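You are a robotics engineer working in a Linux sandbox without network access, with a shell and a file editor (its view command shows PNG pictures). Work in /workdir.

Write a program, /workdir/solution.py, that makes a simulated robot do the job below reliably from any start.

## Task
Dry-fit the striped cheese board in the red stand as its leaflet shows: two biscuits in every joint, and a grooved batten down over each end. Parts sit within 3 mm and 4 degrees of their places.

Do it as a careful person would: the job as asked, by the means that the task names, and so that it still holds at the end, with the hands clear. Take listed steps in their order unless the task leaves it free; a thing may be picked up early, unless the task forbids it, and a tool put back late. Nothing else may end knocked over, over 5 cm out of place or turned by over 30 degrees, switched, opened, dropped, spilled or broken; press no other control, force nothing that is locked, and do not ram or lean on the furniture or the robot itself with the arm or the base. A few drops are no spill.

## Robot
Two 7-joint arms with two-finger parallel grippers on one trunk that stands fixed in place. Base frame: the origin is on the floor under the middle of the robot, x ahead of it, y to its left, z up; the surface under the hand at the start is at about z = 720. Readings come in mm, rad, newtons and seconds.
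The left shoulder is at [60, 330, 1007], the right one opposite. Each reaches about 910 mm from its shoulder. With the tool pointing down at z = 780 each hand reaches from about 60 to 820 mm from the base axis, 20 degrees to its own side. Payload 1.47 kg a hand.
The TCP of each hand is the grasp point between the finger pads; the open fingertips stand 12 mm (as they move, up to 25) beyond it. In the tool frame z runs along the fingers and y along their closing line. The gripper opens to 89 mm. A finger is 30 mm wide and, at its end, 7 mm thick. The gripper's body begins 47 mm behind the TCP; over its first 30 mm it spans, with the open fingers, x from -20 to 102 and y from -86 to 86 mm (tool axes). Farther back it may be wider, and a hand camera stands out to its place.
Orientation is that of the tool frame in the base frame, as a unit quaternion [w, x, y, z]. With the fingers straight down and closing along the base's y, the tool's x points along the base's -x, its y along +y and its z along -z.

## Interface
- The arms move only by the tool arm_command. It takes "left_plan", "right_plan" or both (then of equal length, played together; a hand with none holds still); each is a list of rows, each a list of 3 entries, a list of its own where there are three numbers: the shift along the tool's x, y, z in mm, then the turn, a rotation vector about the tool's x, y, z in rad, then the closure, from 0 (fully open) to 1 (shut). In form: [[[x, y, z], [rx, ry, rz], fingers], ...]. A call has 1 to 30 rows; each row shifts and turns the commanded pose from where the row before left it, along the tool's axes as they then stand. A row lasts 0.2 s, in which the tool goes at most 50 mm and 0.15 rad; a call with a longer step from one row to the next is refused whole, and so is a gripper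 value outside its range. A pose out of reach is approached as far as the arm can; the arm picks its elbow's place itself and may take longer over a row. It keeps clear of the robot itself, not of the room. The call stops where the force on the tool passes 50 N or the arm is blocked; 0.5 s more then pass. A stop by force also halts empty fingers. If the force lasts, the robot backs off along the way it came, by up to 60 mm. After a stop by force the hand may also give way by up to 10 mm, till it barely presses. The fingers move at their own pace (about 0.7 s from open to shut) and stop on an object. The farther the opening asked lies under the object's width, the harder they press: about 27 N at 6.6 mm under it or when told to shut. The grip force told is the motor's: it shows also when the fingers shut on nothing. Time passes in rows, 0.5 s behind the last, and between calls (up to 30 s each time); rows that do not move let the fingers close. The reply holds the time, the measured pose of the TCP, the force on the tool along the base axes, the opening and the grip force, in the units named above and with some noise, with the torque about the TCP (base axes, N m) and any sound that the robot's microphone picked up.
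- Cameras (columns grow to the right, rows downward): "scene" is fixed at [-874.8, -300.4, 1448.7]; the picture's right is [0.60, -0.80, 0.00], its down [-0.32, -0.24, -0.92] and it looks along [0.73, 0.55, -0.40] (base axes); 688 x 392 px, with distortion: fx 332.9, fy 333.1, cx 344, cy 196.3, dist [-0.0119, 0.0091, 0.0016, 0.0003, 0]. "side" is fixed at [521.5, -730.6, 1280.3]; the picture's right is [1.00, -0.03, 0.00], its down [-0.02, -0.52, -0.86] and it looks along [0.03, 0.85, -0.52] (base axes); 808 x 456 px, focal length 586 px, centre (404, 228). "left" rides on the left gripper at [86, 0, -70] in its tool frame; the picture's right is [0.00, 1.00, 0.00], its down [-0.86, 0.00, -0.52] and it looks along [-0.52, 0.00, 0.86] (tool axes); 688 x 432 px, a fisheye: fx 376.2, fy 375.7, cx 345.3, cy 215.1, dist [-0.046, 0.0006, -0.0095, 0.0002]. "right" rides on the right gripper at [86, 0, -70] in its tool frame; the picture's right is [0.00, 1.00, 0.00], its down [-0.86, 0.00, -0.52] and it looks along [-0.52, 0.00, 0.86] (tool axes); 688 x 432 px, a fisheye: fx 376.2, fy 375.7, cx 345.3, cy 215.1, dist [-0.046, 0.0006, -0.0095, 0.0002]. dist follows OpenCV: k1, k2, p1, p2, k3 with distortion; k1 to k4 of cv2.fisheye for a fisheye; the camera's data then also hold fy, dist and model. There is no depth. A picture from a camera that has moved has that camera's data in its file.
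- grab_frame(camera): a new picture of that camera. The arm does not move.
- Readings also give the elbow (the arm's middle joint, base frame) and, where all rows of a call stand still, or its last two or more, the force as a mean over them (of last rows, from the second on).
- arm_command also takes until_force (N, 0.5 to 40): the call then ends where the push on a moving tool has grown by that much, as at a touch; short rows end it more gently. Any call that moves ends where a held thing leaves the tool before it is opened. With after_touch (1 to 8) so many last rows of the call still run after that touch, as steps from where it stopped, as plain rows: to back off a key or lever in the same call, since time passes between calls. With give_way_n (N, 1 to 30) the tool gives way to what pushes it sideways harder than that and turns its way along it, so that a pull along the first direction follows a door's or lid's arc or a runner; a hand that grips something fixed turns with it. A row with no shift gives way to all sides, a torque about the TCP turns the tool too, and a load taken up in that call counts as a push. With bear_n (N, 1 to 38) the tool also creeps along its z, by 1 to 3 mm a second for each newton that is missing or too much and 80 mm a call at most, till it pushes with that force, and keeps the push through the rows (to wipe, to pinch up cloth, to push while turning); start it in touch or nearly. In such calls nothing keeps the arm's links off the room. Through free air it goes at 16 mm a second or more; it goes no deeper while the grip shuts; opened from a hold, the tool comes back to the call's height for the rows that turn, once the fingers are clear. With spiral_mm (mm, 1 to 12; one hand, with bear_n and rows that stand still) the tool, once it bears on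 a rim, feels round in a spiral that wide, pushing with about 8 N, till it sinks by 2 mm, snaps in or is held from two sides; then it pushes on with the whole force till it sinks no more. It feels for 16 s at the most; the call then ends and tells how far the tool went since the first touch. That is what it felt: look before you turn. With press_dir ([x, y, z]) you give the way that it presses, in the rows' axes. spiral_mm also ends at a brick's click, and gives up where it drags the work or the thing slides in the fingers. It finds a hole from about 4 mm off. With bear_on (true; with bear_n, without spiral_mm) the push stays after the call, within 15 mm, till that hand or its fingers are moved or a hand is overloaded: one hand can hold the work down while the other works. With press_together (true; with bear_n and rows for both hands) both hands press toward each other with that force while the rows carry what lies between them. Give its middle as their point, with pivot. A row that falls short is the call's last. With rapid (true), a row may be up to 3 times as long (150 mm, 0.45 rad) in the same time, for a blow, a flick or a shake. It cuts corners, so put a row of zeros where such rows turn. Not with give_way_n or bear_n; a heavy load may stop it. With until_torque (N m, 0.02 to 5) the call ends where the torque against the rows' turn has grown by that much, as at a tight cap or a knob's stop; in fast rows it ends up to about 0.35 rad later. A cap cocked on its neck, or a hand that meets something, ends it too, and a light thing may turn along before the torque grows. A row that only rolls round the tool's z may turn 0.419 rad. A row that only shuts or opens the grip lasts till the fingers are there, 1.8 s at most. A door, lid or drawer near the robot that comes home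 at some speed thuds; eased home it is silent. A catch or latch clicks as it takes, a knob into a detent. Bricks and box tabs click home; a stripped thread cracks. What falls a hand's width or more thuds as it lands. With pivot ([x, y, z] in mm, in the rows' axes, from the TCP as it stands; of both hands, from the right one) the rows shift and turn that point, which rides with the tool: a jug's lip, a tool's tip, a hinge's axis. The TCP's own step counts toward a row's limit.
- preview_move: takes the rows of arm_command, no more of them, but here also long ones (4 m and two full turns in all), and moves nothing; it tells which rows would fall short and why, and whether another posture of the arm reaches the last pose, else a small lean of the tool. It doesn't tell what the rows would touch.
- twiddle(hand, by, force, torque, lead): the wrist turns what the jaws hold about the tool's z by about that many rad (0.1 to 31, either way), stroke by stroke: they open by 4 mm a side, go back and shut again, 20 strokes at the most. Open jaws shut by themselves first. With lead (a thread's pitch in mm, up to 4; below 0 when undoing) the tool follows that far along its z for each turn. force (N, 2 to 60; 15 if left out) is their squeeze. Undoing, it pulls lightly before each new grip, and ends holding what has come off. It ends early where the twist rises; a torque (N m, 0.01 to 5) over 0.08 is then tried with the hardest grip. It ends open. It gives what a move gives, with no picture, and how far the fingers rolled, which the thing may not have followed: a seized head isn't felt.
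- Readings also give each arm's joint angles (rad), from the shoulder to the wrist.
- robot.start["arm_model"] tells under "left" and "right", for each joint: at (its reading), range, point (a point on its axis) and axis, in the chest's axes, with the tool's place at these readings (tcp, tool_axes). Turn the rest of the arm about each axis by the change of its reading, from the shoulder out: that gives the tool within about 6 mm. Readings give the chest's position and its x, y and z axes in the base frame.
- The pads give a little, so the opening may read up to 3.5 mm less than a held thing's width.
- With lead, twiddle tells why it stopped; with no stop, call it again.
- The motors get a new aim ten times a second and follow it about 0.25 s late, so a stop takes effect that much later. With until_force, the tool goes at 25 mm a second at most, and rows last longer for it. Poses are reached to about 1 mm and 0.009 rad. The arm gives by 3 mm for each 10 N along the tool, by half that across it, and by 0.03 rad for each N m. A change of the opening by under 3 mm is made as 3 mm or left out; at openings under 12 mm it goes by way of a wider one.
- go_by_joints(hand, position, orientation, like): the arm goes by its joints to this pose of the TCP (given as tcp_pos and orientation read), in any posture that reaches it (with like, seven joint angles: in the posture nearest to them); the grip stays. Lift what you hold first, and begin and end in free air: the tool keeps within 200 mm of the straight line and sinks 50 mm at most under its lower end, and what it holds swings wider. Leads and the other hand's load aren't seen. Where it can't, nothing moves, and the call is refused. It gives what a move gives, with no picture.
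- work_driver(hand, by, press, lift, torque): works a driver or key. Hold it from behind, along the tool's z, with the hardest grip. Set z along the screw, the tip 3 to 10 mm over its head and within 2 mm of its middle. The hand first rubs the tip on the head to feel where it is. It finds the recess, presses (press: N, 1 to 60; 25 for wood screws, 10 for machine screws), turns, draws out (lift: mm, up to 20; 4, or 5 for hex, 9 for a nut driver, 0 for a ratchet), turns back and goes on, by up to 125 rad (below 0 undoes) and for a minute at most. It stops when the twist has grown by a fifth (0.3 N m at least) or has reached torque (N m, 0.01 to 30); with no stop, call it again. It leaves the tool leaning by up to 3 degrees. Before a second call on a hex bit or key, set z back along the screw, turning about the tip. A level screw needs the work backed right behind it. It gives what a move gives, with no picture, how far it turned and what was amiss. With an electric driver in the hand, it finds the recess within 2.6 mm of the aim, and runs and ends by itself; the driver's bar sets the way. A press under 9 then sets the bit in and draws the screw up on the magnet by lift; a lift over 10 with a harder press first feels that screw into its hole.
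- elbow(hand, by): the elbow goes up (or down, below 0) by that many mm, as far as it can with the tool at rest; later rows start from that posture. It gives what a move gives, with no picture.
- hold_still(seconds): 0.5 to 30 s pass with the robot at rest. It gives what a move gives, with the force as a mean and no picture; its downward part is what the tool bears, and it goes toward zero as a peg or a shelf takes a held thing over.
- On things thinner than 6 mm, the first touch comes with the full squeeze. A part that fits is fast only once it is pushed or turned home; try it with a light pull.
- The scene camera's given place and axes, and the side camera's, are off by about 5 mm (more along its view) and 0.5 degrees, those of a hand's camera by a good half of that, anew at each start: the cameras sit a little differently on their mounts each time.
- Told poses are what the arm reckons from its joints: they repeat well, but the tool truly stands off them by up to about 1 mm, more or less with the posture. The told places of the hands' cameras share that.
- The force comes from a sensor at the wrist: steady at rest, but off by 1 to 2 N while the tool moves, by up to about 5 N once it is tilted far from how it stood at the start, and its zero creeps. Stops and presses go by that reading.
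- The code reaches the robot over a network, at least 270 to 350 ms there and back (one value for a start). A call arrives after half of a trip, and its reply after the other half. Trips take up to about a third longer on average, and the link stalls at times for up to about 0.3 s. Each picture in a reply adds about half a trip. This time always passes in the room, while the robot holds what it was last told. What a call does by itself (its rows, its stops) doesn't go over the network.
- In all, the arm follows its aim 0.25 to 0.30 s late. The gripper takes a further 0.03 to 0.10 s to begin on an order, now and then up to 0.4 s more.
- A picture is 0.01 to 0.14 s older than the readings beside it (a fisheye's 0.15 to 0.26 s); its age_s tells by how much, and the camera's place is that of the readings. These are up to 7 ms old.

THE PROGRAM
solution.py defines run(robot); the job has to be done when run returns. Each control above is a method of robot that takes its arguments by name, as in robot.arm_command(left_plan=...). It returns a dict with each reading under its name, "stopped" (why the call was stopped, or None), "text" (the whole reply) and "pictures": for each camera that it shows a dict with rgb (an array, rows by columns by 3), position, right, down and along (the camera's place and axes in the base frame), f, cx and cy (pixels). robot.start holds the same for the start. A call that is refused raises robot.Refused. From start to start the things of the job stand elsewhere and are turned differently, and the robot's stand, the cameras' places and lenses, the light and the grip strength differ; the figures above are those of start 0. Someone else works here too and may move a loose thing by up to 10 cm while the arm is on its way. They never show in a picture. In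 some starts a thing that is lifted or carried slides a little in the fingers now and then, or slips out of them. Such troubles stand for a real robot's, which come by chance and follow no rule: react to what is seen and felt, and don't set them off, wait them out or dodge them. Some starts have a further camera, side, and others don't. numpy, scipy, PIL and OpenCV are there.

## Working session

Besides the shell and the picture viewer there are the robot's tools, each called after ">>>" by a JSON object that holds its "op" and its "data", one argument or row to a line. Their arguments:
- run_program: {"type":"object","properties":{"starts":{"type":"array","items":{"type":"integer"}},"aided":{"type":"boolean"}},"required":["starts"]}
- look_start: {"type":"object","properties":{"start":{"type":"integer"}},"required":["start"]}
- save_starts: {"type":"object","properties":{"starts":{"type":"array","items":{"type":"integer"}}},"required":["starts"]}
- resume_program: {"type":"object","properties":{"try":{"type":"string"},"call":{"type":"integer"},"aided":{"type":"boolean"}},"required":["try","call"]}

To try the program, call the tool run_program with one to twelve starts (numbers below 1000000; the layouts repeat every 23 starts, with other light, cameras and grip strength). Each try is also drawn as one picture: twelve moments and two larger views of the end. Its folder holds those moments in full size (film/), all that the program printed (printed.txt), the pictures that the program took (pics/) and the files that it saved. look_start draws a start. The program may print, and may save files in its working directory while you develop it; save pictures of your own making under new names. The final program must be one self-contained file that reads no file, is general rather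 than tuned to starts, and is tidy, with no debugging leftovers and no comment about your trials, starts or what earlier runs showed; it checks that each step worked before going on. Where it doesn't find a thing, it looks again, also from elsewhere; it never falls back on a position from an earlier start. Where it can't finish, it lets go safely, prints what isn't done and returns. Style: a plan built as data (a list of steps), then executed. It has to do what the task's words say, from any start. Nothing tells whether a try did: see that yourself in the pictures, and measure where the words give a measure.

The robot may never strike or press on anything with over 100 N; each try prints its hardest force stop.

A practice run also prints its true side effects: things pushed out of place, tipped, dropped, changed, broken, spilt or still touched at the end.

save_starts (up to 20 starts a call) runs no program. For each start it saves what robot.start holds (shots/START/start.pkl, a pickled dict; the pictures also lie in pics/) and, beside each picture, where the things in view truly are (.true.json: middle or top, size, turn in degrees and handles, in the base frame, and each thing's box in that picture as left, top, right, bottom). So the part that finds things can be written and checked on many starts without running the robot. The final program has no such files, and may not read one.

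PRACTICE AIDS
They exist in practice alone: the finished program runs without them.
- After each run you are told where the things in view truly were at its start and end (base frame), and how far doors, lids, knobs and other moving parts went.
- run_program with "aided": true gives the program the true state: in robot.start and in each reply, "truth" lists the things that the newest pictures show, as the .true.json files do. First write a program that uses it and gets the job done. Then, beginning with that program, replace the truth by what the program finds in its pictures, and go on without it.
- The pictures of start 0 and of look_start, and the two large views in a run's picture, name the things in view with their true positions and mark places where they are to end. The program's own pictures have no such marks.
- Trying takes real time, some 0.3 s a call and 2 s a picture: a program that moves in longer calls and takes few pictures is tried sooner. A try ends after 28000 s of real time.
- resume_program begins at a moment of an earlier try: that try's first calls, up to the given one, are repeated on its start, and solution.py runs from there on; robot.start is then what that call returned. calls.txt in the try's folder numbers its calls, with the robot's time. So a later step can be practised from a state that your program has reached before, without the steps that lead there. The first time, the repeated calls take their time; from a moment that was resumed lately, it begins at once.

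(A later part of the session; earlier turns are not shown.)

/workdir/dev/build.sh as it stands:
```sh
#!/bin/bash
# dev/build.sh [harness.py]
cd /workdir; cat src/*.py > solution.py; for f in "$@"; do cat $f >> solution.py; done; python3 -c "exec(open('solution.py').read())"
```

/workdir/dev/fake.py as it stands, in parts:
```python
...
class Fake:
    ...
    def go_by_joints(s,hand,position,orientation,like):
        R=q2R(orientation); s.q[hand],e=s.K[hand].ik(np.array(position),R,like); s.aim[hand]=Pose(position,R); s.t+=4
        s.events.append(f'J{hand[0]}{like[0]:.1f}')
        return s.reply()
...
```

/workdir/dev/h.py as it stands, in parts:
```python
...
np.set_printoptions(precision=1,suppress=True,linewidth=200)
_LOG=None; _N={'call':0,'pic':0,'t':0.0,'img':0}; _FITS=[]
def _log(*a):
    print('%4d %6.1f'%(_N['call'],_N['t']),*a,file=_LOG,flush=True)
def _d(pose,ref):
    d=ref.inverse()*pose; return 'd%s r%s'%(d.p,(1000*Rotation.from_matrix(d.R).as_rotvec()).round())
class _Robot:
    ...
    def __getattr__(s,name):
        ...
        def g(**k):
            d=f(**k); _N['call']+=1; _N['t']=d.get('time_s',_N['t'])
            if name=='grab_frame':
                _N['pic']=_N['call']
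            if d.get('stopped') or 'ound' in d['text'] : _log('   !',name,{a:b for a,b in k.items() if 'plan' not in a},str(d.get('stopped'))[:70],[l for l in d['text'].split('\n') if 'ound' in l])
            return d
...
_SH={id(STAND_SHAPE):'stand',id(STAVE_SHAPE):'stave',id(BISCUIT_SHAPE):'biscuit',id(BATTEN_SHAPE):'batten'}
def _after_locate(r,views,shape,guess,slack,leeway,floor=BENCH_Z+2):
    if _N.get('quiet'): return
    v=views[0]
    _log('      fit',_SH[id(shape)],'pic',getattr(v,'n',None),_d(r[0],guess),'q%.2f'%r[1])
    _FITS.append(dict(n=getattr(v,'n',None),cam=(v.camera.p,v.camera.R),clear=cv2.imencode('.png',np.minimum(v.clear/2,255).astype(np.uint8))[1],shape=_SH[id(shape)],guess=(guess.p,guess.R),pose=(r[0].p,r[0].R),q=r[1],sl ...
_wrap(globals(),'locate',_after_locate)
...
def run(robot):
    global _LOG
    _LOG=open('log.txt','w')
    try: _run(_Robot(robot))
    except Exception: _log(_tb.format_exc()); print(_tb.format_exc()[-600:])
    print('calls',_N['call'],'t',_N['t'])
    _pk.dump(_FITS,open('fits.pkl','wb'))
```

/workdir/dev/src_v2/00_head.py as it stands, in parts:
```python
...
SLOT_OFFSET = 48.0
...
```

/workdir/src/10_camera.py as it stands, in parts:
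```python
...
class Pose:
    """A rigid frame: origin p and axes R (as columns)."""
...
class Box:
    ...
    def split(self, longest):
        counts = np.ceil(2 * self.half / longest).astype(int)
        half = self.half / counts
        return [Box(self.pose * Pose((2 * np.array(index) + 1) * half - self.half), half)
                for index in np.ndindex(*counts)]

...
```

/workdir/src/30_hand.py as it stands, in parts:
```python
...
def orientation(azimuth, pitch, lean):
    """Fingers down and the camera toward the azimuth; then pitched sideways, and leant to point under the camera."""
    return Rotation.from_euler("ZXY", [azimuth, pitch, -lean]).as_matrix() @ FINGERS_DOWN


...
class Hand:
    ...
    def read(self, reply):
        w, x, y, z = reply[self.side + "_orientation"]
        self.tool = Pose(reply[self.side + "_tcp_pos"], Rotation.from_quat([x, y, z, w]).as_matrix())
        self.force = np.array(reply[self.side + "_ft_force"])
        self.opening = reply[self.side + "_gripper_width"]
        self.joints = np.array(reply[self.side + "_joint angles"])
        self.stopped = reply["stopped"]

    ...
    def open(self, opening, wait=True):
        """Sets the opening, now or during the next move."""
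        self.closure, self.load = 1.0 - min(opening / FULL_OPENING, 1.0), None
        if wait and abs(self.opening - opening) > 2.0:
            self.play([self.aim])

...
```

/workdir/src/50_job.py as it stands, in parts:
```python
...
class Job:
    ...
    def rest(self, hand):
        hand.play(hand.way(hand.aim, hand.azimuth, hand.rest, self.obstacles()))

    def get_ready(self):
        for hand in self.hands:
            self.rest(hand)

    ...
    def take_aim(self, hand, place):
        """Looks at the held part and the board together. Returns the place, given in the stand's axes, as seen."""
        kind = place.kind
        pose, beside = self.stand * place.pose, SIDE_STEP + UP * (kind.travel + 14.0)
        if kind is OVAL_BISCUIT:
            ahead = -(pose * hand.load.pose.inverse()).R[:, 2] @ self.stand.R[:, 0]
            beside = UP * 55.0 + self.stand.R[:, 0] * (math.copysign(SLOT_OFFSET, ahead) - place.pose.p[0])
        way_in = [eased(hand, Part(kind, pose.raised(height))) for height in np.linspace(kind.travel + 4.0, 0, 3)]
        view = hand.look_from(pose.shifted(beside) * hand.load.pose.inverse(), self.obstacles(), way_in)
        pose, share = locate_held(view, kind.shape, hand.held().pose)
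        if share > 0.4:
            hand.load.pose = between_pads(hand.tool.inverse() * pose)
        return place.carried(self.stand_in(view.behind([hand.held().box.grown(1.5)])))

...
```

```bash
cd /workdir; python3 - <<'E'
def sub(f,a,b,n=1):
    s=open(f).read(); assert s.count(a)>=1,(f,a); open(f,'w').write(s.replace(a,b) if n==0 else s.replace(a,b,n))
sub('src/50_job.py','ahead = -(pose','back = -(pose'); sub('src/50_job.py','copysign(SLOT_OFFSET, ahead)','copysign(SLOT_OFFSET, back)')
f='dev/h.py'
sub(f,"                _N['pic']=_N['call']\n","                _N['pic']=_N['call']; _N['truth']=d.get('truth'); _TR[_N['call']]=d.get('truth')\n")
sub(f,"_FITS=[]","_FITS=[]; _TR={}")
sub(f,"    _log('      fit',_SH[id(shape)],'pic',getattr(v,'n',None),_d(r[0],guess),'q%.2f'%r[1])\n",
"""    T=_N.get('truth') or []; T=T.get('things',T) if isinstance(T,dict) else T
    T=sorted([t for t in T if isinstance(t,dict) and _SH[id(shape)] in t.get('name','') and 'centre' in t],key=lambda t:np.linalg.norm(t['centre']-r[0].p))
    tr=' TRUE%s err%s yaw%s tilt%s'%(np.array(T[0]['centre']).astype(int),r[0].p-T[0]['centre'],T[0].get('yaw'),T[0].get('tilt')) if T else ''
    _log('      fit',_SH[id(shape)],'pic',getattr(v,'n',None),_d(r[0],guess),'q%.2f'%r[1],tr)
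""")
sub(f,"_pk.dump(_FITS,open('fits.pkl','wb'))","_pk.dump(_FITS,open('fits.pkl','wb')); _pk.dump(_TR,open('truth.pkl','wb'))")
E
dev/build.sh dev/h.py
```

```text
(no output)
```

>>> {"op": "run_program", "data": {
  "starts": [1,2,4,6,7,8,9,11],
  "aided": true
}}

```text
start 1: the program ran to its end; ended at 575 s after 292 calls; force stops 0; side effects: none; picture: runs/013_start1/film.png
truly, at the start (base frame, mm): tongued walnut stave middle [799.0, 2.0, 737.0], turned 96.0 degrees; tongued maple stave middle [618.0, 210.0, 737.0], turned 177.0 degrees; tongued cherry stave middle [594.0, -41.0, 737.0], turned -108.0 degrees; tongued maple stave middle [505.0, -53.0, 737.0], turned -95.0 degrees; tongued walnut stave middle [764.0, 288.0, 737.0], turned 12.0 degrees; oval beech biscuit middle [549.0, -246.0, 737.0], turned -90.0 degrees; oval beech biscuit middle [593.0, -246.0, 737.0], turned -90.0 degrees; oval beech biscuit middle [637.0, -246.0, 737.0], turned -90.0 degrees; oval beech biscuit middle [681.0, -246.0, 737.0], turned -90.0 degrees; oval beech biscuit middle [549.0, -334.0, 737.0], turned -90.0 degrees; oval beech biscuit middle [593.0, -334.0, 737.0], turned -90.0 degrees; oval beech biscuit middle [637.0, -334.0, 737.0], turned -90.0 degrees; oval beech biscuit middle [681.0, -334.0, 737.0], turned -90.0 degrees; grooved oak batten middle [730.0, -360.0, 811.0], turned -90.0 degrees; grooved oak batten middle [800.0, -360.0, 811.0], turned -90.0 degrees; brown mailer left inner wall middle [625.0, -654.0, 721.0], turned to 0.0 degrees (shut 90.0, open 0.0)
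truly, at the end (base frame, mm): tongued walnut stave middle [725.0, -50.0, 745.0], turned 90.0 degrees; tongued maple stave middle [725.0, -50.0, 779.0], turned 90.0 degrees; tongued cherry stave middle [726.0, -51.0, 813.0], turned -90.0 degrees; tongued maple stave middle [726.0, -50.0, 847.0], turned -90.0 degrees; tongued walnut stave middle [726.0, -51.0, 881.0], turned -90.0 degrees; grooved oak batten middle [725.0, -154.0, 813.0], turned -90.0 degrees; grooved oak batten middle [726.0, 53.0, 813.0], turned 90.0 degrees; brown mailer left inner wall middle [625.0, -654.0, 721.0], turned to 0.0 degrees (shut 90.0, open 0.0); brown mailer left wall top middle [625.0, -680.0, 721.0], turned to -0.0 degrees (shut 90.0, open 0.0); brown mailer left outer wall middle [625.0, -707.0, 721.0], turned to -0.0 degrees (shut 90.0, open 0.0); brown mailer left front ear middle [551.0, -713.0, 721.0], turned to -0.0 degrees (shut 90.0, open 0.0); brown mailer left back ear middle [699.0, -713.0, 721.0], turned to 0.0 degrees (shut 90.0, open 0.0); brown mailer left lid wing middle [776.0, -726.0, 721.0], turned to 0.0 degrees (shut 90.0, open 0.0)
truly, parts that move: brown mailer left inner wall turns from 90 (shut) to 0 (open) degrees: 0 at the start, 0 to 0 on the way, 0 at the end; brown mailer left wall top turns from 90 (shut) to 0 (open) degrees: -0 at the start, -0 to -0 on the way, -0 at the end; brown mailer left outer wall turns from 90 (shut) to 0 (open) degrees: -0 at the start, -0 to -0 on the way, -0 at the end; brown mailer left front ear turns from 90 (shut) to 0 (open) degrees: -0 at the start, -0 to -0 on the way, -0 at the end; brown mailer left back ear turns from 90 (shut) to 0 (open) degrees: 0 at the start, 0 to 0 on the way, 0 at the end; brown mailer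 left lid wing turns from 90 (shut) to 0 (open) degrees: 0 at the start, 0 to 0 on the way, 0 at the end
calls 292 t 574.5

start 2: the program ran to its end; ended at 300 s after 162 calls; force stops 0; side effects: none; picture: runs/013_start2/film.png
truly, at the start (base frame, mm): tongued walnut stave middle [573.0, 128.0, 737.0], turned -39.0 degrees; tongued maple stave middle [609.0, 459.0, 737.0], turned 2.0 degrees; tongued cherry stave middle [609.0, 309.0, 737.0], turned -176.0 degrees; tongued maple stave middle [811.0, 144.0, 737.0], turned -62.0 degrees; tongued walnut stave middle [698.0, 386.0, 737.0], turned 19.0 degrees; oval beech biscuit middle [549.0, -96.0, 737.0], turned -90.0 degrees; oval beech biscuit middle [593.0, -96.0, 737.0], turned -90.0 degrees; oval beech biscuit middle [637.0, -96.0, 737.0], turned -90.0 degrees; oval beech biscuit middle [681.0, -96.0, 737.0], turned -90.0 degrees; oval beech biscuit middle [549.0, -184.0, 737.0], turned -90.0 degrees; oval beech biscuit middle [593.0, -184.0, 737.0], turned -90.0 degrees; oval beech biscuit middle [637.0, -184.0, 737.0], turned -90.0 degrees; oval beech biscuit middle [681.0, -184.0, 737.0], turned -90.0 degrees; grooved oak batten middle [730.0, -210.0, 811.0], turned -90.0 degrees; grooved oak batten middle [800.0, -210.0, 811.0], turned -90.0 degrees; brown mailer left inner wall middle [625.0, -504.0, 721.0], turned to 0.0 degrees (shut 90.0, open 0.0)
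truly, at the end (base frame, mm): tongued walnut stave middle [725.0, 98.0, 745.0], turned -90.0 degrees; tongued maple stave middle [607.0, 461.0, 737.0], turned -2.0 degrees; tongued cherry stave middle [726.0, 100.0, 813.0], turned 90.0 degrees; tongued maple stave middle [726.0, 99.0, 779.0], turned -90.0 degrees; tongued walnut stave middle [698.0, 386.0, 737.0], turned 19.0 degrees; oval beech biscuit middle [549.0, -96.0, 737.0], turned -90.0 degrees; oval beech biscuit middle [726.0, 53.0, 829.0], turned -90.0 degrees; oval beech biscuit middle [726.0, 52.0, 796.0], turned -90.0 degrees; oval beech biscuit middle [725.0, 51.0, 761.0], turned -90.0 degrees; oval beech biscuit middle [549.0, -184.0, 737.0], turned -90.0 degrees; oval beech biscuit middle [726.0, 149.0, 830.0], turned -90.0 degrees; oval beech biscuit middle [726.0, 148.0, 795.0], turned -90.0 degrees; grooved oak batten middle [730.0, -210.0, 811.0], turned -90.0 degrees; grooved oak batten middle [800.0, -210.0, 811.0], turned -90.0 degrees; brown mailer left inner wall middle [625.0, -504.0, 721.0], turned to 0.0 degrees (shut 90.0, open 0.0); brown mailer left wall top middle [625.0, -530.0, 721.0], turned to -0.0 degrees (shut 90.0, open 0.0)
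truly, parts that move: brown mailer left inner wall turns from 90 (shut) to 0 (open) degrees: 0 at the start, 0 to 0 on the way, 0 at the end; brown mailer left wall top turns from 90 (shut) to 0 (open) degrees: -0 at the start, -0 to -0 on the way, -0 at the end
Not done: fit stave 4, the maple stave: the maple stave has left the left hand
calls 162 t 299.5

start 4: the program ran to its end; ended at 524 s after 277 calls; force stops 0; side effects: none; picture: runs/013_start4/film.png
truly, at the start (base frame, mm): tongued walnut stave middle [576.0, 293.0, 737.0], turned 123.0 degrees; tongued maple stave middle [741.0, 461.0, 737.0], turned 11.0 degrees; tongued cherry stave middle [770.0, 293.0, 737.0], turned -24.0 degrees; tongued maple stave middle [572.0, 70.0, 737.0], turned -64.0 degrees; tongued walnut stave middle [685.0, 407.0, 737.0], turned 0.0 degrees; oval beech biscuit middle [549.0, -96.0, 737.0], turned -90.0 degrees; oval beech biscuit middle [593.0, -96.0, 737.0], turned -90.0 degrees; oval beech biscuit middle [637.0, -96.0, 737.0], turned -90.0 degrees; oval beech biscuit middle [681.0, -96.0, 737.0], turned -90.0 degrees; oval beech biscuit middle [549.0, -184.0, 737.0], turned -90.0 degrees; oval beech biscuit middle [593.0, -184.0, 737.0], turned -90.0 degrees; oval beech biscuit middle [637.0, -184.0, 737.0], turned -90.0 degrees; oval beech biscuit middle [681.0, -184.0, 737.0], turned -90.0 degrees; grooved oak batten middle [730.0, -210.0, 811.0], turned -90.0 degrees; grooved oak batten middle [800.0, -210.0, 811.0], turned -90.0 degrees; brown mailer left inner wall middle [625.0, -504.0, 721.0], turned to 0.0 degrees (shut 90.0, open 0.0)
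truly, at the end (base frame, mm): tongued walnut stave middle [725.0, 101.0, 745.0], turned 90.0 degrees; tongued maple stave middle [725.0, 101.0, 779.0], turned -90.0 degrees; tongued cherry stave middle [726.0, 101.0, 813.0], turned -90.0 degrees; tongued maple stave middle [726.0, 100.0, 847.0], turned -90.0 degrees; tongued walnut stave middle [726.0, 100.0, 881.0], turned -90.0 degrees; oval beech biscuit middle [726.0, 53.0, 863.0], turned -90.0 degrees; oval beech biscuit middle [726.0, 53.0, 829.0], turned -90.0 degrees; oval beech biscuit middle [726.0, 52.0, 795.0], turned -90.0 degrees; oval beech biscuit middle [725.0, 53.0, 761.0], turned -90.0 degrees; oval beech biscuit middle [726.0, 149.0, 863.0], turned -90.0 degrees; oval beech biscuit middle [726.0, 149.0, 829.0], turned -90.0 degrees; oval beech biscuit middle [726.0, 149.0, 795.0], turned -90.0 degrees; oval beech biscuit middle [725.0, 149.0, 761.0], turned -90.0 degrees; grooved oak batten middle [725.0, -3.0, 813.0], turned -90.0 degrees; grooved oak batten middle [726.0, 204.0, 813.0], turned 89.0 degrees; brown mailer left inner wall middle [625.0, -504.0, 721.0], turned to 0.0 degrees (shut 90.0, open 0.0)
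truly, parts that move: brown mailer left inner wall turns from 90 (shut) to 0 (open) degrees: 0 at the start, 0 to 0 on the way, 0 at the end
calls 277 t 524.1

start 6: the program ran to its end; ended at 178 s after 86 calls; force stops 0; side effects: none; picture: runs/013_start6/film.png
truly, at the start (base frame, mm): tongued walnut stave middle [706.0, 269.0, 737.0], turned -3.0 degrees; tongued maple stave middle [603.0, 357.0, 737.0], turned -3.0 degrees; tongued cherry stave middle [807.0, 41.0, 737.0], turned 102.0 degrees; tongued maple stave middle [632.0, 137.0, 737.0], turned 71.0 degrees; tongued walnut stave middle [685.0, 313.0, 737.0], turned 3.0 degrees; oval beech biscuit middle [549.0, -196.0, 737.0], turned -90.0 degrees; oval beech biscuit middle [593.0, -196.0, 737.0], turned -90.0 degrees; oval beech biscuit middle [637.0, -196.0, 737.0], turned -90.0 degrees; oval beech biscuit middle [681.0, -196.0, 737.0], turned -90.0 degrees; oval beech biscuit middle [549.0, -284.0, 737.0], turned -90.0 degrees; oval beech biscuit middle [593.0, -284.0, 737.0], turned -90.0 degrees; oval beech biscuit middle [637.0, -284.0, 737.0], turned -90.0 degrees; oval beech biscuit middle [681.0, -284.0, 737.0], turned -90.0 degrees; grooved oak batten middle [730.0, -310.0, 811.0], turned -90.0 degrees; grooved oak batten middle [800.0, -310.0, 811.0], turned -90.0 degrees; brown mailer left inner wall middle [625.0, -604.0, 721.0], turned to 0.0 degrees (shut 90.0, open 0.0)
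truly, at the end (base frame, mm): tongued walnut stave middle [725.0, 0.0, 745.0], turned -90.0 degrees; tongued maple stave middle [603.0, 357.0, 737.0], turned -3.0 degrees; tongued cherry stave middle [807.0, 41.0, 737.0], turned 102.0 degrees; tongued maple stave middle [725.0, 0.0, 779.0], turned 90.0 degrees; tongued walnut stave middle [685.0, 313.0, 737.0], turned 3.0 degrees; oval beech biscuit middle [549.0, -196.0, 737.0], turned -90.0 degrees; oval beech biscuit middle [593.0, -196.0, 737.0], turned -90.0 degrees; oval beech biscuit middle [637.0, -197.0, 738.0], turned -91.0 degrees; oval beech biscuit middle [725.0, 48.0, 761.0], turned 90.0 degrees; oval beech biscuit middle [549.0, -284.0, 737.0], turned -90.0 degrees; oval beech biscuit middle [593.0, -284.0, 737.0], turned -90.0 degrees; oval beech biscuit middle [637.0, -284.0, 737.0], turned -90.0 degrees; oval beech biscuit middle [725.0, -47.0, 761.0], turned 90.0 degrees; grooved oak batten middle [730.0, -310.0, 811.0], turned -90.0 degrees; grooved oak batten middle [800.0, -310.0, 811.0], turned -90.0 degrees; cheese board leaflet middle [962.0, 32.0, 853.0], turned -94.0 degrees
truly, parts that move: brown mailer left inner wall turns from 90 (shut) to 0 (open) degrees: 0 at the start, 0 to 0 on the way, 0 at the end
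Not done: fit left biscuit of joint 2: the biscuit has left the right hand
calls 86 t 178.2

start 7: the program ran to its end; ended at 130 s after 67 calls; force stops 0; side effects: cheese stave3 is still touched; picture: runs/013_start7/film.png
truly, at the start (base frame, mm): tongued walnut stave middle [822.0, 215.0, 737.0], turned 90.0 degrees; tongued maple stave middle [611.0, 363.0, 737.0], turned -5.0 degrees; tongued cherry stave middle [583.0, 74.0, 737.0], turned 75.0 degrees; tongued maple stave middle [645.0, 291.0, 737.0], turned -163.0 degrees; tongued walnut stave middle [724.0, 446.0, 737.0], turned 0.0 degrees; oval beech biscuit middle [549.0, -96.0, 737.0], turned -90.0 degrees; oval beech biscuit middle [593.0, -96.0, 737.0], turned -90.0 degrees; oval beech biscuit middle [637.0, -96.0, 737.0], turned -90.0 degrees; oval beech biscuit middle [681.0, -96.0, 737.0], turned -90.0 degrees; oval beech biscuit middle [549.0, -184.0, 737.0], turned -90.0 degrees; oval beech biscuit middle [593.0, -184.0, 737.0], turned -90.0 degrees; oval beech biscuit middle [637.0, -184.0, 737.0], turned -90.0 degrees; oval beech biscuit middle [681.0, -184.0, 737.0], turned -90.0 degrees; grooved oak batten middle [730.0, -210.0, 811.0], turned -90.0 degrees; grooved oak batten middle [800.0, -210.0, 811.0], turned -90.0 degrees
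truly, at the end (base frame, mm): tongued walnut stave middle [725.0, 100.0, 745.0], turned 90.0 degrees; tongued maple stave middle [611.0, 363.0, 737.0], turned -5.0 degrees; tongued cherry stave middle [583.0, 74.0, 737.0], turned 75.0 degrees; tongued maple stave middle [578.0, 436.0, 967.0], turned -178.0 degrees; tongued walnut stave middle [724.0, 446.0, 737.0], turned 0.0 degrees; oval beech biscuit middle [549.0, -96.0, 737.0], turned -90.0 degrees; oval beech biscuit middle [593.0, -96.0, 737.0], turned -90.0 degrees; oval beech biscuit middle [637.0, -96.0, 737.0], turned -90.0 degrees; oval beech biscuit middle [725.0, 51.0, 761.0], turned -90.0 degrees; oval beech biscuit middle [549.0, -184.0, 737.0], turned -90.0 degrees; oval beech biscuit middle [593.0, -184.0, 737.0], turned -90.0 degrees; oval beech biscuit middle [637.0, -184.0, 737.0], turned -90.0 degrees; oval beech biscuit middle [725.0, 148.0, 761.0], turned -90.0 degrees; grooved oak batten middle [730.0, -210.0, 811.0], turned -90.0 degrees; grooved oak batten middle [800.0, -210.0, 811.0], turned -90.0 degrees; brown mailer left inner wall middle [625.0, -504.0, 721.0], turned to 0.0 degrees (shut 90.0, open 0.0)
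truly, parts that move: brown mailer left inner wall turns from 90 (shut) to 0 (open) degrees: 0 at the start, 0 to 0 on the way, 0 at the end
list(),
              ~~~~~~~~~~~~~~~~~~~~~~~^^^^^^^^^^^^^^^^^^^^^^^^^^^^^^^^^^^^^^^^^^^^^^^
                                      orientation=[w, x, y, z], like=like.tolist()))
                                      ^^^^^^^^^^^^^^^^^^^^^^^^^^^^^^^^^^^^^^^^^^^^^
  File "solution.py", line 1473, in g
    d=f(**k); _N['call']+=1; _N['t']=d.get('time_s',_N['t'])
    return self._answer()
           ~~~~~~~~~~~~^^
Refused: it found no way there; nothing moved

calls 66 t 129.2

start 8: the program ran to its end; ended at 81 s after 36 calls; force stops 0; side effects: none; picture: runs/013_start8/film.png
truly, at the start (base frame, mm): tongued walnut stave middle [670.0, 268.0, 737.0], turned 3.0 degrees; tongued maple stave middle [590.0, 136.0, 737.0], turned 18.0 degrees; tongued cherry stave middle [584.0, -13.0, 737.0], turned -27.0 degrees; tongued maple stave middle [716.0, 211.0, 737.0], turned -7.0 degrees; tongued walnut stave middle [780.0, 353.0, 737.0], turned 1.0 degrees; oval beech biscuit middle [549.0, -196.0, 737.0], turned -90.0 degrees; oval beech biscuit middle [593.0, -196.0, 737.0], turned -90.0 degrees; oval beech biscuit middle [637.0, -196.0, 737.0], turned -90.0 degrees; oval beech biscuit middle [681.0, -196.0, 737.0], turned -90.0 degrees; oval beech biscuit middle [549.0, -284.0, 737.0], turned -90.0 degrees; oval beech biscuit middle [593.0, -284.0, 737.0], turned -90.0 degrees; oval beech biscuit middle [637.0, -284.0, 737.0], turned -90.0 degrees; oval beech biscuit middle [681.0, -284.0, 737.0], turned -90.0 degrees; grooved oak batten middle [730.0, -310.0, 811.0], turned -90.0 degrees; grooved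 oak batten middle [800.0, -310.0, 811.0], turned -90.0 degrees
truly, at the end (base frame, mm): tongued walnut stave middle [725.0, -1.0, 745.0], turned -90.0 degrees; tongued maple stave middle [590.0, 136.0, 737.0], turned 18.0 degrees; tongued cherry stave middle [584.0, -13.0, 737.0], turned -27.0 degrees; tongued maple stave middle [716.0, 211.0, 737.0], turned -7.0 degrees; tongued walnut stave middle [780.0, 353.0, 737.0], turned 1.0 degrees; oval beech biscuit middle [549.0, -196.0, 737.0], turned -90.0 degrees; oval beech biscuit middle [593.0, -196.0, 737.0], turned -90.0 degrees; oval beech biscuit middle [637.0, -196.0, 737.0], turned -90.0 degrees; oval beech biscuit middle [681.0, -196.0, 737.0], turned -90.0 degrees; oval beech biscuit middle [549.0, -284.0, 737.0], turned -90.0 degrees; oval beech biscuit middle [593.0, -284.0, 737.0], turned -90.0 degrees; oval beech biscuit middle [635.0, -284.0, 737.0], turned -90.0 degrees; oval beech biscuit middle [641.0, -284.0, 742.0], turned -91.0 degrees; grooved oak batten middle [730.0, -310.0, 811.0], turned -90.0 degrees; grooved oak batten middle [800.0, -310.0, 811.0], turned -90.0 degrees; mailer leaflet middle [982.0, -460.0, 853.0], turned -90.0 degrees
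truly, parts that move: brown mailer left inner wall turns from 90 (shut) to 0 (open) degrees: 0 at the start, 0 to 0 on the way, 0 at the end
Not done: fit left biscuit of joint 1: the biscuit has left the right hand
calls 36 t 81.0

start 9: the program ran to its end; ended at 586 s after 302 calls; force stops 0; side effects: none; picture: runs/013_start9/film.png
truly, at the start (base frame, mm): tongued walnut stave middle [695.0, 393.0, 737.0], turned 2.0 degrees; tongued maple stave middle [733.0, 355.0, 737.0], turned 1.0 degrees; tongued cherry stave middle [542.0, 202.0, 737.0], turned 100.0 degrees; tongued maple stave middle [588.0, -39.0, 737.0], turned 40.0 degrees; tongued walnut stave middle [693.0, 255.0, 737.0], turned -9.0 degrees; oval beech biscuit middle [549.0, -196.0, 737.0], turned -90.0 degrees; oval beech biscuit middle [593.0, -196.0, 737.0], turned -90.0 degrees; oval beech biscuit middle [637.0, -196.0, 737.0], turned -90.0 degrees; oval beech biscuit middle [681.0, -196.0, 737.0], turned -90.0 degrees; oval beech biscuit middle [549.0, -284.0, 737.0], turned -90.0 degrees; oval beech biscuit middle [593.0, -284.0, 737.0], turned -90.0 degrees; oval beech biscuit middle [637.0, -284.0, 737.0], turned -90.0 degrees; oval beech biscuit middle [681.0, -284.0, 737.0], turned -90.0 degrees; grooved oak batten middle [730.0, -310.0, 811.0], turned -90.0 degrees; grooved oak batten middle [800.0, -310.0, 811.0], turned -90.0 degrees
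truly, at the end (base frame, mm): tongued walnut stave middle [725.0, 0.0, 745.0], turned -90.0 degrees; tongued maple stave middle [725.0, 0.0, 779.0], turned -90.0 degrees; tongued cherry stave middle [725.0, 0.0, 813.0], turned 90.0 degrees; tongued maple stave middle [725.0, 0.0, 847.0], turned 90.0 degrees; tongued walnut stave middle [725.0, -1.0, 881.0], turned -90.0 degrees; oval beech biscuit middle [725.0, 46.0, 864.0], turned -90.0 degrees; oval beech biscuit middle [725.0, -47.0, 830.0], turned -90.0 degrees; oval beech biscuit middle [725.0, -48.0, 795.0], turned -90.0 degrees; oval beech biscuit middle [725.0, -48.0, 761.0], turned 90.0 degrees; oval beech biscuit middle [725.0, -49.0, 863.0], turned -90.0 degrees; oval beech biscuit middle [725.0, 48.0, 829.0], turned -90.0 degrees; oval beech biscuit middle [725.0, 48.0, 795.0], turned -90.0 degrees; oval beech biscuit middle [725.0, 48.0, 761.0], turned 90.0 degrees; grooved oak batten middle [725.0, -104.0, 813.0], turned -90.0 degrees; grooved oak batten middle [725.0, 104.0, 813.0], turned 90.0 degrees; brown mailer left inner wall middle [625.0, -604.0, 721.0], turned to 0.0 degrees (shut 90.0, open 0.0)
truly, parts that move: brown mailer left inner wall turns from 90 (shut) to 0 (open) degrees: 0 at the start, 0 to 0 on the way, 0 at the end
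calls 302 t 585.6

start 11: the program ran to its end; ended at 136 s after 62 calls; force stops 0; side effects: none; picture: runs/013_start11/film.png
truly, at the start (base frame, mm): tongued walnut stave middle [540.0, -73.0, 737.0], turned -85.0 degrees; tongued maple stave middle [543.0, 174.0, 737.0], turned -79.0 degrees; tongued cherry stave middle [642.0, -73.0, 737.0], turned -103.0 degrees; tongued maple stave middle [711.0, 130.0, 737.0], turned -163.0 degrees; tongued walnut stave middle [687.0, 235.0, 737.0], turned 15.0 degrees; oval beech biscuit middle [549.0, -296.0, 737.0], turned -90.0 degrees; oval beech biscuit middle [593.0, -296.0, 737.0], turned -90.0 degrees; oval beech biscuit middle [637.0, -296.0, 737.0], turned -90.0 degrees; oval beech biscuit middle [681.0, -296.0, 737.0], turned -90.0 degrees; oval beech biscuit middle [549.0, -384.0, 737.0], turned -90.0 degrees; oval beech biscuit middle [593.0, -384.0, 737.0], turned -90.0 degrees; oval beech biscuit middle [637.0, -384.0, 737.0], turned -90.0 degrees; oval beech biscuit middle [681.0, -384.0, 737.0], turned -90.0 degrees; grooved oak batten middle [730.0, -410.0, 811.0], turned -90.0 degrees; grooved oak batten middle [800.0, -410.0, 811.0], turned -90.0 degrees
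truly, at the end (base frame, mm): tongued walnut stave middle [725.0, -99.0, 745.0], turned -90.0 degrees; tongued maple stave middle [543.0, 174.0, 737.0], turned -79.0 degrees; tongued cherry stave middle [642.0, -73.0, 737.0], turned -103.0 degrees; tongued maple stave middle [779.0, 86.0, 737.0], turned -163.0 degrees; tongued walnut stave middle [687.0, 235.0, 737.0], turned 15.0 degrees; oval beech biscuit middle [549.0, -296.0, 737.0], turned -90.0 degrees; oval beech biscuit middle [593.0, -296.0, 737.0], turned -90.0 degrees; oval beech biscuit middle [637.0, -296.0, 737.0], turned -90.0 degrees; oval beech biscuit middle [725.0, -147.0, 761.0], turned 90.0 degrees; oval beech biscuit middle [549.0, -384.0, 737.0], turned -90.0 degrees; oval beech biscuit middle [593.0, -384.0, 737.0], turned -90.0 degrees; oval beech biscuit middle [637.0, -384.0, 737.0], turned -90.0 degrees; oval beech biscuit middle [725.0, -51.0, 761.0], turned 90.0 degrees; grooved oak batten middle [730.0, -410.0, 811.0], turned -90.0 degrees; grooved oak batten middle [800.0, -410.0, 811.0], turned -90.0 degrees; cheese board leaflet middle [982.0, 0.0, 853.0], turned -90.0 degrees
truly, parts that move: brown mailer left inner wall turns from 90 (shut) to 0 (open) degrees: 0 at the start, 0 to 0 on the way, 0 at the end
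Not done: fit stave 2, the maple stave: the right hand did not get the maple stave (opening 0.0)
calls 62 t 135.4
```

```bash
cd /workdir; for s in 2 6 8 11; do echo == $s; tail -7 runs/013_start$s/log.txt | cut -c1-200; done; echo; grep -B6 Traceback runs/013_start7/log.txt | head -8 | cut -c1-200; grep -h posture runs/013_*/log.txt | cut -c1-120; tail -3 runs/013_start2/calls.txt | cut -c1-300
```

```text
== 2
 158  292.1       fit stave pic 158 d[-0.  -1.   0.5] r[-0. -0.  0.] q1.00  TRUE[609 459 737] err[-0.2  0.7  0.5] yaw2.0 tilt0
 158  292.1   take maple stave [608.8 459.7 737. ] yaw 1.5 left tilt 0
 159  294.4     travel left [594.8 459.  790.7] az1 pi0 le39 miss 1.9 q [-0.8  0.5  0.6  2.4  0.1 -0.4 -0.5]
 160  296.6     feel False [ 1.2 -0.2  0.5] f [ 0.  -0.3 -0.3] w 30.0
 161  297.9     shut w 17.9 f [-0.1 -0.2 -0.2] err [ 1.1 -0.   0.4]
 162  299.5    ! arm_command {} stopped in row 3 (left hand): the held thing left the tool; the comman []
 162  299.5    MISHAP in play the maple stave has left the left hand
== 6
  82  171.5       fit biscuit pic 82 d[ 0.3 -1.6  1.8] r[-1.  0.  1.] q1.00  TRUE[ 637 -196  737] err[-0.6 -0.3  2.1] yaw-90.0 tilt0
  82  171.5   take biscuit [ 636.4 -196.3  737.3] yaw -89.9 right tilt 0
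  83  173.5     travel right [ 637.1 -209.6  785.1] az90 pi0 le40 miss 1.4 q [-0.8  1.   0.9  1.8 -0.   0.7 -1.6]
  84  175.4     feel False [ 0.7 -0.2  0.2] f [-0.3 -0.2  0.5] w 16.0
  85  176.6     shut w 3.9 f [-0.9 -0.3  0.6] err [ 0.5 -0.3  0.2]
  86  178.2    ! arm_command {} stopped in row 3 (right hand): the held thing left the tool; the comma []
  86  178.2    MISHAP in play the biscuit has left the right hand
== 8
  31   71.2       fit biscuit pic 31 d[-0.6  0.8  0.8] r[-0. -0. -7.] q0.50  TRUE[ 681 -284  737] err[-0.2  0.6  1.1] yaw-90.0 tilt0
  31   71.2   take biscuit [ 680.8 -283.4  737.3] yaw -90.4 right tilt 0
  32   73.3     travel right [ 681.4 -271.4  786.3] az-91 pi0 le40 miss 1.6 q [-2.1 -1.4  1.9  1.3  0.6  1.3  1.6]
  33   75.2     feel False [ 0.6 -1.1  1.1] f [ 0.  -0.2 -0.2] w 15.7
  34   76.7     shut w 4.1 f [ 0.1 -0.3 -0.2] err [ 0.6 -1.2  0.8]
  36   81.0    ! arm_command {} stopped in row 7 (right hand): the held thing left the tool; the comma []
  36   81.0    MISHAP in play the biscuit has left the right hand
== 11
  57  124.8 STEP stave 2, the maple stave
  58  129.1     travel right [663.1 117.9 846.1] az17 pi0 le38 miss 1.7 q [ 1.3  1.  -0.8  1.5  0.8  0.3 -0. ]
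  59  129.1       fit stave pic 59 d[-0.6 -0.7 -0.9] r[ 0.  0. -4.] q0.92  TRUE[711 130 737] err[-0.2  0.  -0.9] yaw-163.0 tilt0
  59  129.1   take maple stave [710.8 130.  737. ] yaw 17.2 right tilt 0
  60  131.5     travel right [694.8 125.2 789.1] az17 pi0 le38 miss 2.5 q [ 1.1  1.2 -0.7  1.3  0.8  0.3  0. ]
  61  133.8     feel False [-1.1  0.2 -0.7] f [ 0.1 -1.1 -1.1] w 30.1
  62  135.4    MISHAP in shut the right hand did not get the maple stave (opening 0.0)

  60  118.7     travel left [600.4 275.8 852.3] az17 pi0 le38 miss 1.5 q [-0.2  0.5  0.7  2.1  1.6 -0.7 -1.2]
  61  118.7       fit stave pic 61 d[-0.4  0.2 -0.7] r[-0. -0. -3.] q1.00  TRUE[645 291 737] err[-1.2 -0.  -0.7] yaw-163.0 tilt0
  61  118.7   take maple stave [643.8 291.  737. ] yaw 16.8 left tilt 0
  62  121.0     travel left [629.3 286.2 790.1] az17 pi0 le38 miss 1.1 q [-0.1  0.7  0.6  2.1  1.3 -0.7 -1. ]
  63  123.2     feel False [-1.  -0.8 -1.1] f [ 0.3 -0.2 -0.1] w 29.9
  64  124.9     shut w 18.0 f [ 0.3 -0.2 -0.1] err [-0.8 -0.9 -0.9]
  66  129.2 Traceback (most recent call last):
  36   83.2     posture right [-2.1  0.   1.9  2.  -0.   0.9 -0.2] miss 0.6
  37   86.7     posture right [-2.1  0.   1.9  2.  -0.   0.9 -0.2] miss 0.8
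  99  207.1     posture right [-1.7  0.   1.5  2.  -0.   0.9 -0.2] miss 0.5
 100  210.0     posture right [-1.6 -0.   1.4  2.   0.   0.9 -0.2] miss 0.4
 218  411.1     posture left [-1.8 -0.   1.6  2.   0.   0.9 -0.2] miss 0.9
 219  414.0     posture left [-1.1  0.   0.9  2.   0.   0.9 -0.2] miss 0.8
  29   67.6     posture right [ 1.3  0.  -1.5  2.   0.   0.9 -0.2] miss 0.6
  30   70.2     posture right [ 1.3  0.  -1.5  2.   0.   0.9 -0.2] miss 1.0
    self.take_posture(REST_POSTURE + UNWIND * (self.joints @ UNWIND) / 2)
  File "solution.py", line 955, in take_posture
 225  412.4     posture right [-1.6  0.   1.4  2.  -0.   0.9 -0.2] miss 0.8
 226  415.1     posture right [-1.6  0.   1.4  2.  -0.   0.9 -0.2] miss 0.9
 260  494.6     posture left [-1.6  0.   1.4  2.  -0.   0.9 -0.2] miss 1.0
 261  497.3     posture left [-1.6  0.   1.4  2.  -0.   0.9 -0.2] miss 0.6
160 296.6 s arm_command
161 297.9 s arm_command
162 299.5 s arm_command
```

```bash
cd /workdir; cat > dev/x7.py <<'E'

np.set_printoptions(precision=2,suppress=True,linewidth=200)
def run(robot):
    j=Job(robot); j.get_ready(); h=j.hands[1]
    def go(like,pose=None):
        pose=pose or h.rest
        x,y,z,w=Rotation.from_matrix(pose.R).as_quat().tolist()
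        try:
            r=robot.go_by_joints(hand=h.side,position=pose.p.tolist(),orientation=[w,x,y,z],like=list(map(float,like))); h.read(r); h.aim=pose
            print('like',np.array(like)[:3],'->',h.joints,'t',r['time_s'])
        except robot.Refused as e: print('like',np.array(like)[:3],'refused',e)
    print(h.joints,h.rest.p)
    for a in (-1.6,-1.0,-.5,0,.6,1.2,1.8,2.4,0,-2,0):
        go(REST_POSTURE+UNWIND*a)
    for a in (-1.5,-2.2,-2.6): go(REST_POSTURE+UNWIND*a)
    back=Pose([490,-420,1030],orientation(0,0,math.radians(31)))
    go([-0.22,-0.49,-0.02,2.53,0.21,0.59,-0.39],back)
E
dev/build.sh dev/x7.py
```

```text
(no output)
```

>>> {"op": "run_program", "data": {
  "starts": [0]
}}

```text
start 0: the program ran to its end; ended at 53 s after 17 calls; force stops 0; side effects: none; picture: runs/014_start0/film.png
truly, at the start (base frame, mm): 
truly, at the end (base frame, mm): 
[ 1.39 -0.13 -1.54  2.02 -0.17  0.9  -0.07] [ 574.78 -434.36  998.41]
like [-1.7  0.   1.5] -> [-1.35  0.    1.16  2.02 -0.01  0.89 -0.2 ] t 16.3
like [-1.1  0.   0.9] -> [-1.35  0.    1.16  2.02 -0.01  0.89 -0.2 ] t 17.7
like [-0.6  0.   0.4] -> [-1.35  0.    1.16  2.02 -0.01  0.89 -0.2 ] t 19.6
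like [-0.1  0.  -0.1] -> [-1.35  0.    1.16  2.02 -0.01  0.89 -0.2 ] t 22.1
like [ 0.5  0.  -0.7] -> [-1.35  0.    1.16  2.02 -0.01  0.89 -0.2 ] t 25.2
like [ 1.1  0.  -1.3] -> [-1.35  0.    1.16  2.02 -0.01  0.89 -0.2 ] t 28.9
like [ 1.7  0.  -1.9] -> [-1.35  0.    1.16  2.02 -0.01  0.89 -0.2 ] t 33.3
like [ 2.3  0.  -2.5] -> [-1.35  0.    1.16  2.02 -0.01  0.89 -0.2 ] t 38.2
like [-0.1  0.  -0.1] -> [-1.35  0.    1.16  2.02 -0.01  0.89 -0.2 ] t 40.7
like [-2.1  0.   1.9] -> [-1.35  0.    1.16  2.02 -0.01  0.89 -0.2 ] t 42.5
like [-0.1  0.  -0.1] -> [-1.35  0.    1.16  2.02 -0.01  0.89 -0.2 ] t 45.0
like [-1.6  0.   1.4] -> [-1.35  0.    1.16  2.02 -0.01  0.89 -0.2 ] t 46.3
like [-2.3  0.   2.1] -> [-1.35  0.    1.16  2.02 -0.01  0.89 -0.2 ] t 48.2
like [-2.7  0.   2.5] -> [-1.35  0.    1.16  2.02 -0.01  0.89 -0.2 ] t 50.6
like [-0.22 -0.49 -0.02] -> [-0.21 -0.48 -0.03  2.52  0.2   0.59 -0.38] t 53.0
```

```bash
cd /workdir; cat > dev/stat.py <<'E'
import sys,re,glob,numpy as np
np.set_printoptions(precision=1,suppress=True,linewidth=200)
# groups fits by what follows them
G={}
for d in sorted(glob.glob('/workdir/runs/'+sys.argv[1]+'_*')):
    L=open(d+'/log.txt').read().split('\n'); pend=[]
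    for l in L:
        m=re.search(r'fit (\w+) pic (\d+) d\[(.*?)\] r\[(.*?)\] q([\d.]+)(?:.*err\[(.*?)\])?',l)
        if m: pend.append((m[1],int(m[2]),np.array(m[3].split(),float),np.array(m[4].split(),float),float(m[5]),np.array(m[6].split(),float) if m[6] else None)); continue
        k=re.search(r'\b(take|aim|check) ',l)
        if k and pend:
            if k[1]=='take': pend=[max(pend,key=lambda p:p[4])]
            for i,p in enumerate(pend): G.setdefault((k[1],'last' if i==len(pend)-1 else 'first',p[0]),[]).append((d[-7:],*p))
            pend=[]
for k,v in sorted(G.items()):
    D=np.array([p[3] for p in v]); E=np.array([p[6] for p in v if p[6] is not None and np.abs(p[6]).max()<10]).reshape(-1,3); q=np.array([p[5] for p in v]); R=np.array([p[4] for p in v])
    print(k,len(v),'d',D.mean(0),D.std(0),np.abs(D).max(0),'r',np.abs(R).max(0),'q',np.percentile(q,[0,10,50]).round(2).tolist(),*(('| err',E.mean(0),E.std(0),np.abs(E).max(0)) if len(E) else ()))
E
python3 dev/stat.py 013; grep -h "lower" runs/013_*/log.txt | awk '{printf "%s ",$NF}'; echo; grep -A40 "STEP right batten" runs/013_start4/log.txt | grep -v "fit batten pic 2.. .*q0.[0-6]" | cut -c1-170 | head -30
```

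```text
('aim', 'first', 'batten') 6 d [-0.5  0.   0.4] [0.4 0.2 0.2] [1.  0.3 0.8] r [ 0.  0. 17.] q [0.5, 0.5, 0.53] | err [0.  0.5 0.5] [0.8 0.6 0.4] [1.  1.1 1. ]
('aim', 'first', 'biscuit') 36 d [0.1 0.2 0.1] [0.6 0.3 0.2] [1.2 0.7 0.4] r [0. 0. 2.] q [0.5, 0.5, 0.88] | err [ 0.1  0.1 -0.1] [0.5 0.6 0.7] [1.1 1.3 3.1]
('aim', 'first', 'stave') 23 d [-0.1  0.  -0. ] [0.3 0.1 0.1] [1.1 0.2 0.1] r [1. 2. 7.] q [0.67, 0.67, 0.67] | err [ 0.1  0.1 -0.1] [0.4 0.4 0.4] [0.9 1.2 1.1]
('aim', 'last', 'stand') 8 d [-0.1 -0.3  0. ] [1.3 1.  0. ] [2.2 1.7 0. ] r [1. 1. 4.] q [1.0, 1.0, 1.0]
('aim', 'last', 'stave') 57 d [-0.2 -0.9  0. ] [1.2 1.1 0.5] [2.6 2.9 1.4] r [ 0.  1. 12.] q [0.67, 0.83, 1.0] | err [ 0.2 -0.1  0. ] [0.5 0.8 0.5] [1.4 2.5 1.4]
('check', 'first', 'stand') 23 d [-0.1 -0.2  0.1] [1.2 1.  0.5] [2.8 1.7 1.1] r [1. 1. 4.] q [0.89, 0.94, 1.0]
('check', 'first', 'stave') 42 d [-0.2 -0.8 -0. ] [1.3 1.1 0.4] [3.3 2.9 1. ] r [ 0.  1. 11.] q [0.67, 0.71, 1.0] | err [ 0.2 -0.1 -0. ] [0.6 0.5 0.4] [1.4 1.1 1. ]
('check', 'last', 'batten') 6 d [-0.4  0.   0.7] [1.5 0.3 1.1] [3.5 0.5 2. ] r [0. 0. 8.] q [0.75, 0.75, 0.75] | err [0.  0.3 0.7] [0.4 0.3 1.1] [0.9 0.5 2. ]
('check', 'last', 'biscuit') 36 d [0.  1.  1.1] [1.  1.  0.9] [4.6 3.8 2.4] r [ 1.  1. 30.] q [0.0, 0.5, 1.0] | err [-0.9  0.1  1.9] [1.2 1.  1. ] [4.6 4.9 3.4]
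('check', 'last', 'stave') 23 d [-0.3 -0.8  0.2] [0.8 0.5 0.5] [2.5 1.7 1.4] r [ 0.  1. 12.] q [0.67, 0.83, 1.0] | err [0.2 0.2 0.3] [0.3 0.6 0.6] [0.9 1.4 1.3]
('take', 'last', 'batten') 9 d [ 0.1 -0.7 -1.3] [0.5 1.2 0.6] [1.  3.  2.1] r [  3.   0. 499.] q [0.71, 0.74, 0.92] | err [-0.2  0.1 -1.3] [0.4 0.6 0.6] [0.7 1.1 2.1]
('take', 'last', 'biscuit') 38 d [1.1 0.4 0.6] [1.1 0.8 0.8] [2.9 1.6 2. ] r [ 1.  0. 14.] q [0.5, 0.5, 0.5] | err [-0.1  0.   0.9] [0.4 0.6 0.8] [1.1 1.5 2.3]
('take', 'last', 'stave') 26 d [-0.2 -0.3  0. ] [0.6 0.6 0.5] [1.3 1.7 1.1] r [2. 1. 4.] q [0.81, 0.88, 1.0] | err [-0.1  0.   0. ] [0.4 0.6 0.5] [1.2 1.6 1.1]
0.1 -0.6 -0.2 0.5 -0.7 -0.7 0.1 -0.6 0.1 -0.1 -0.7 -1.1 0.4 15.9 9.9 15.5 0.3 15.1 0.8 -0.1 -0.3 -0.5 10.5 0.1 -1.2 -0.6 -0.0 -0.4 -1.1 0.2 -0.9 -1.0 -0.3 -0.8 -0.5 -0.4 -1.6 2.0 0.0 -0.6 -0.5 -0.4 -0.4 9.9 -0.8 -0.2 16.7 0.3 15.5 -0.0 -0.6 -1.2 -1.1 0.0 0.3 -0.6 -0.9 0.2 -0.1 -0.3 -0.5 0.3 -1.2 -0.5 -0.4 -1.1 -0.2 0.0 -0.5 -0.5 0.2 14.9 0.1 15.4 11.0 15.1 11.0 15.1 0.4 
 222  403.8 STEP right batten
 224  411.8     travel right [ 722.1 -267.6  939.8] az83 pi0 le54 miss 2.4 q [-0.5  0.8  0.5  1.3  0.7  1.2 -1.9]
 225  411.8       fit batten pic 225 d[ 0.4  0.7 -0.2] r[ 3.  0. -2.] q0.92  TRUE[ 730 -210  811] err[-0.7  0.4 -0.2] yaw-90.0 tilt0
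 225  411.8   take batten [ 729.3 -209.6  811. ] yaw 89.9 right tilt 0
 226  414.4     travel right [ 729.2 -230.6  932.4] az90 pi0 le54 miss 2.5 q [-0.4  0.9  0.5  1.1  0.6  1.3 -1.8]
 227  418.1     feel False [-0.1  0.6  1.3] f [ 0.1  0.3 -0.3] w 30.0
 228  419.4     shut w 18.4 f [-0.1  0.1 -0.1] err [-0.   0.5  1.8]
 230  423.6     travel right [ 681.1  -23.2 1062.9] az90 pi0 le53 miss 3.1 q [-0.2  0.6  0.6  1.3  0.6  1.1 -1.5]
 231  423.6       fit stave pic 231 d[ 1.1 -0.2 -0.2] r[0. 0. 0.] q0.92  TRUE[727 100 881] err[-1.4 -0.  -0.2] yaw-90.0 tilt180
 231  423.6    aim d[ 1.1 -0.2  0. ] r[0. 0. 0.]
 234  429.2     settle [0.6 0.6 0.1] miss 1.2 f [ 0.2  0.3 -0.9]
 236  437.4     feel False [ 0.5 -0.6  0.8] f [-1.2  0.3  0. ] w 18.0
 236  437.4    lower -> 16.7
 239  442.1     settle [0.2 0.2 0.4] miss 0.9 f [-0.1 -0.3 -0.9]
 240  445.6    ! arm_command {'until_force': 8.0} stopped in row 11 (right hand): the force on the tool changed by as mu []
 240  445.6     feel True [0.3 1.  6.2] f [0.3 0.3 0.2] w 18.0
 240  445.6    lower -> 0.3
 243  449.7     travel right [724.1 -63.5 944.1] az90 pi0 le54 miss 0.5 q [-0.2  0.9  0.6  1.2  0.6  1.1 -1.7]
 244  449.7       fit stave pic 244 d[ 2.6 -0.1  0.4] r[-0.  0. -1.] q1.00  TRUE[726 101 881] err[-0.5  0.4  0.4] yaw-90.0 tilt180
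 244  449.7       fit batten pic 244 d[ 0.2  0.1 -0. ] r[-0. -0. -3.] q1.00  TRUE[726  -2 813] err[-0.9  0.5 -0. ] yaw-90.0 tilt0
 244  449.7    check (array([ 0.2,  0.1, -0. ]), 1.0)
 244  449.7 STEP left batten
 244  449.7 ASIDE batten [ 798. -210.  811.]
 245  455.0     travel right [ 767.9 -206.7  961.6] az-4 pi0 le25 miss 1.1 q [ 0.5  0.6 -0.3  1.4  0.1  0.7  0.2]
 246  455.0       fit batten pic 246 d[ 0.7 -1.3 -1.4] r[ 0. -0. -5.] q1.00  TRUE[ 800 -210  811] err[-0.7  0.7 -1.4] yaw-90.0 tilt0
 246  455.0   take batten [ 799.3 -209.3  811. ] yaw 89.7 right tilt 0
 247  457.4     travel right [ 789.4 -209.6  932.3] az0 pi0 le25 miss 0.8 q [ 0.4  0.7 -0.3  1.3  0.1  0.7  0.1]
 248  459.6     feel False [ 0.8 -0.6 -0. ] f [0.  0.3 0.1] w 38.4
 249  460.9     shut w 26.0 f [0.3 0.4 0.1] err [ 0.7 -0.3  0.2]
 251  466.5     travel right [561.6  34.3 914.5] az-30 pi0 le25 miss 0.9 q [ 1.2  0.5 -0.5  1.7 -0.2  0.9  1.4]
```

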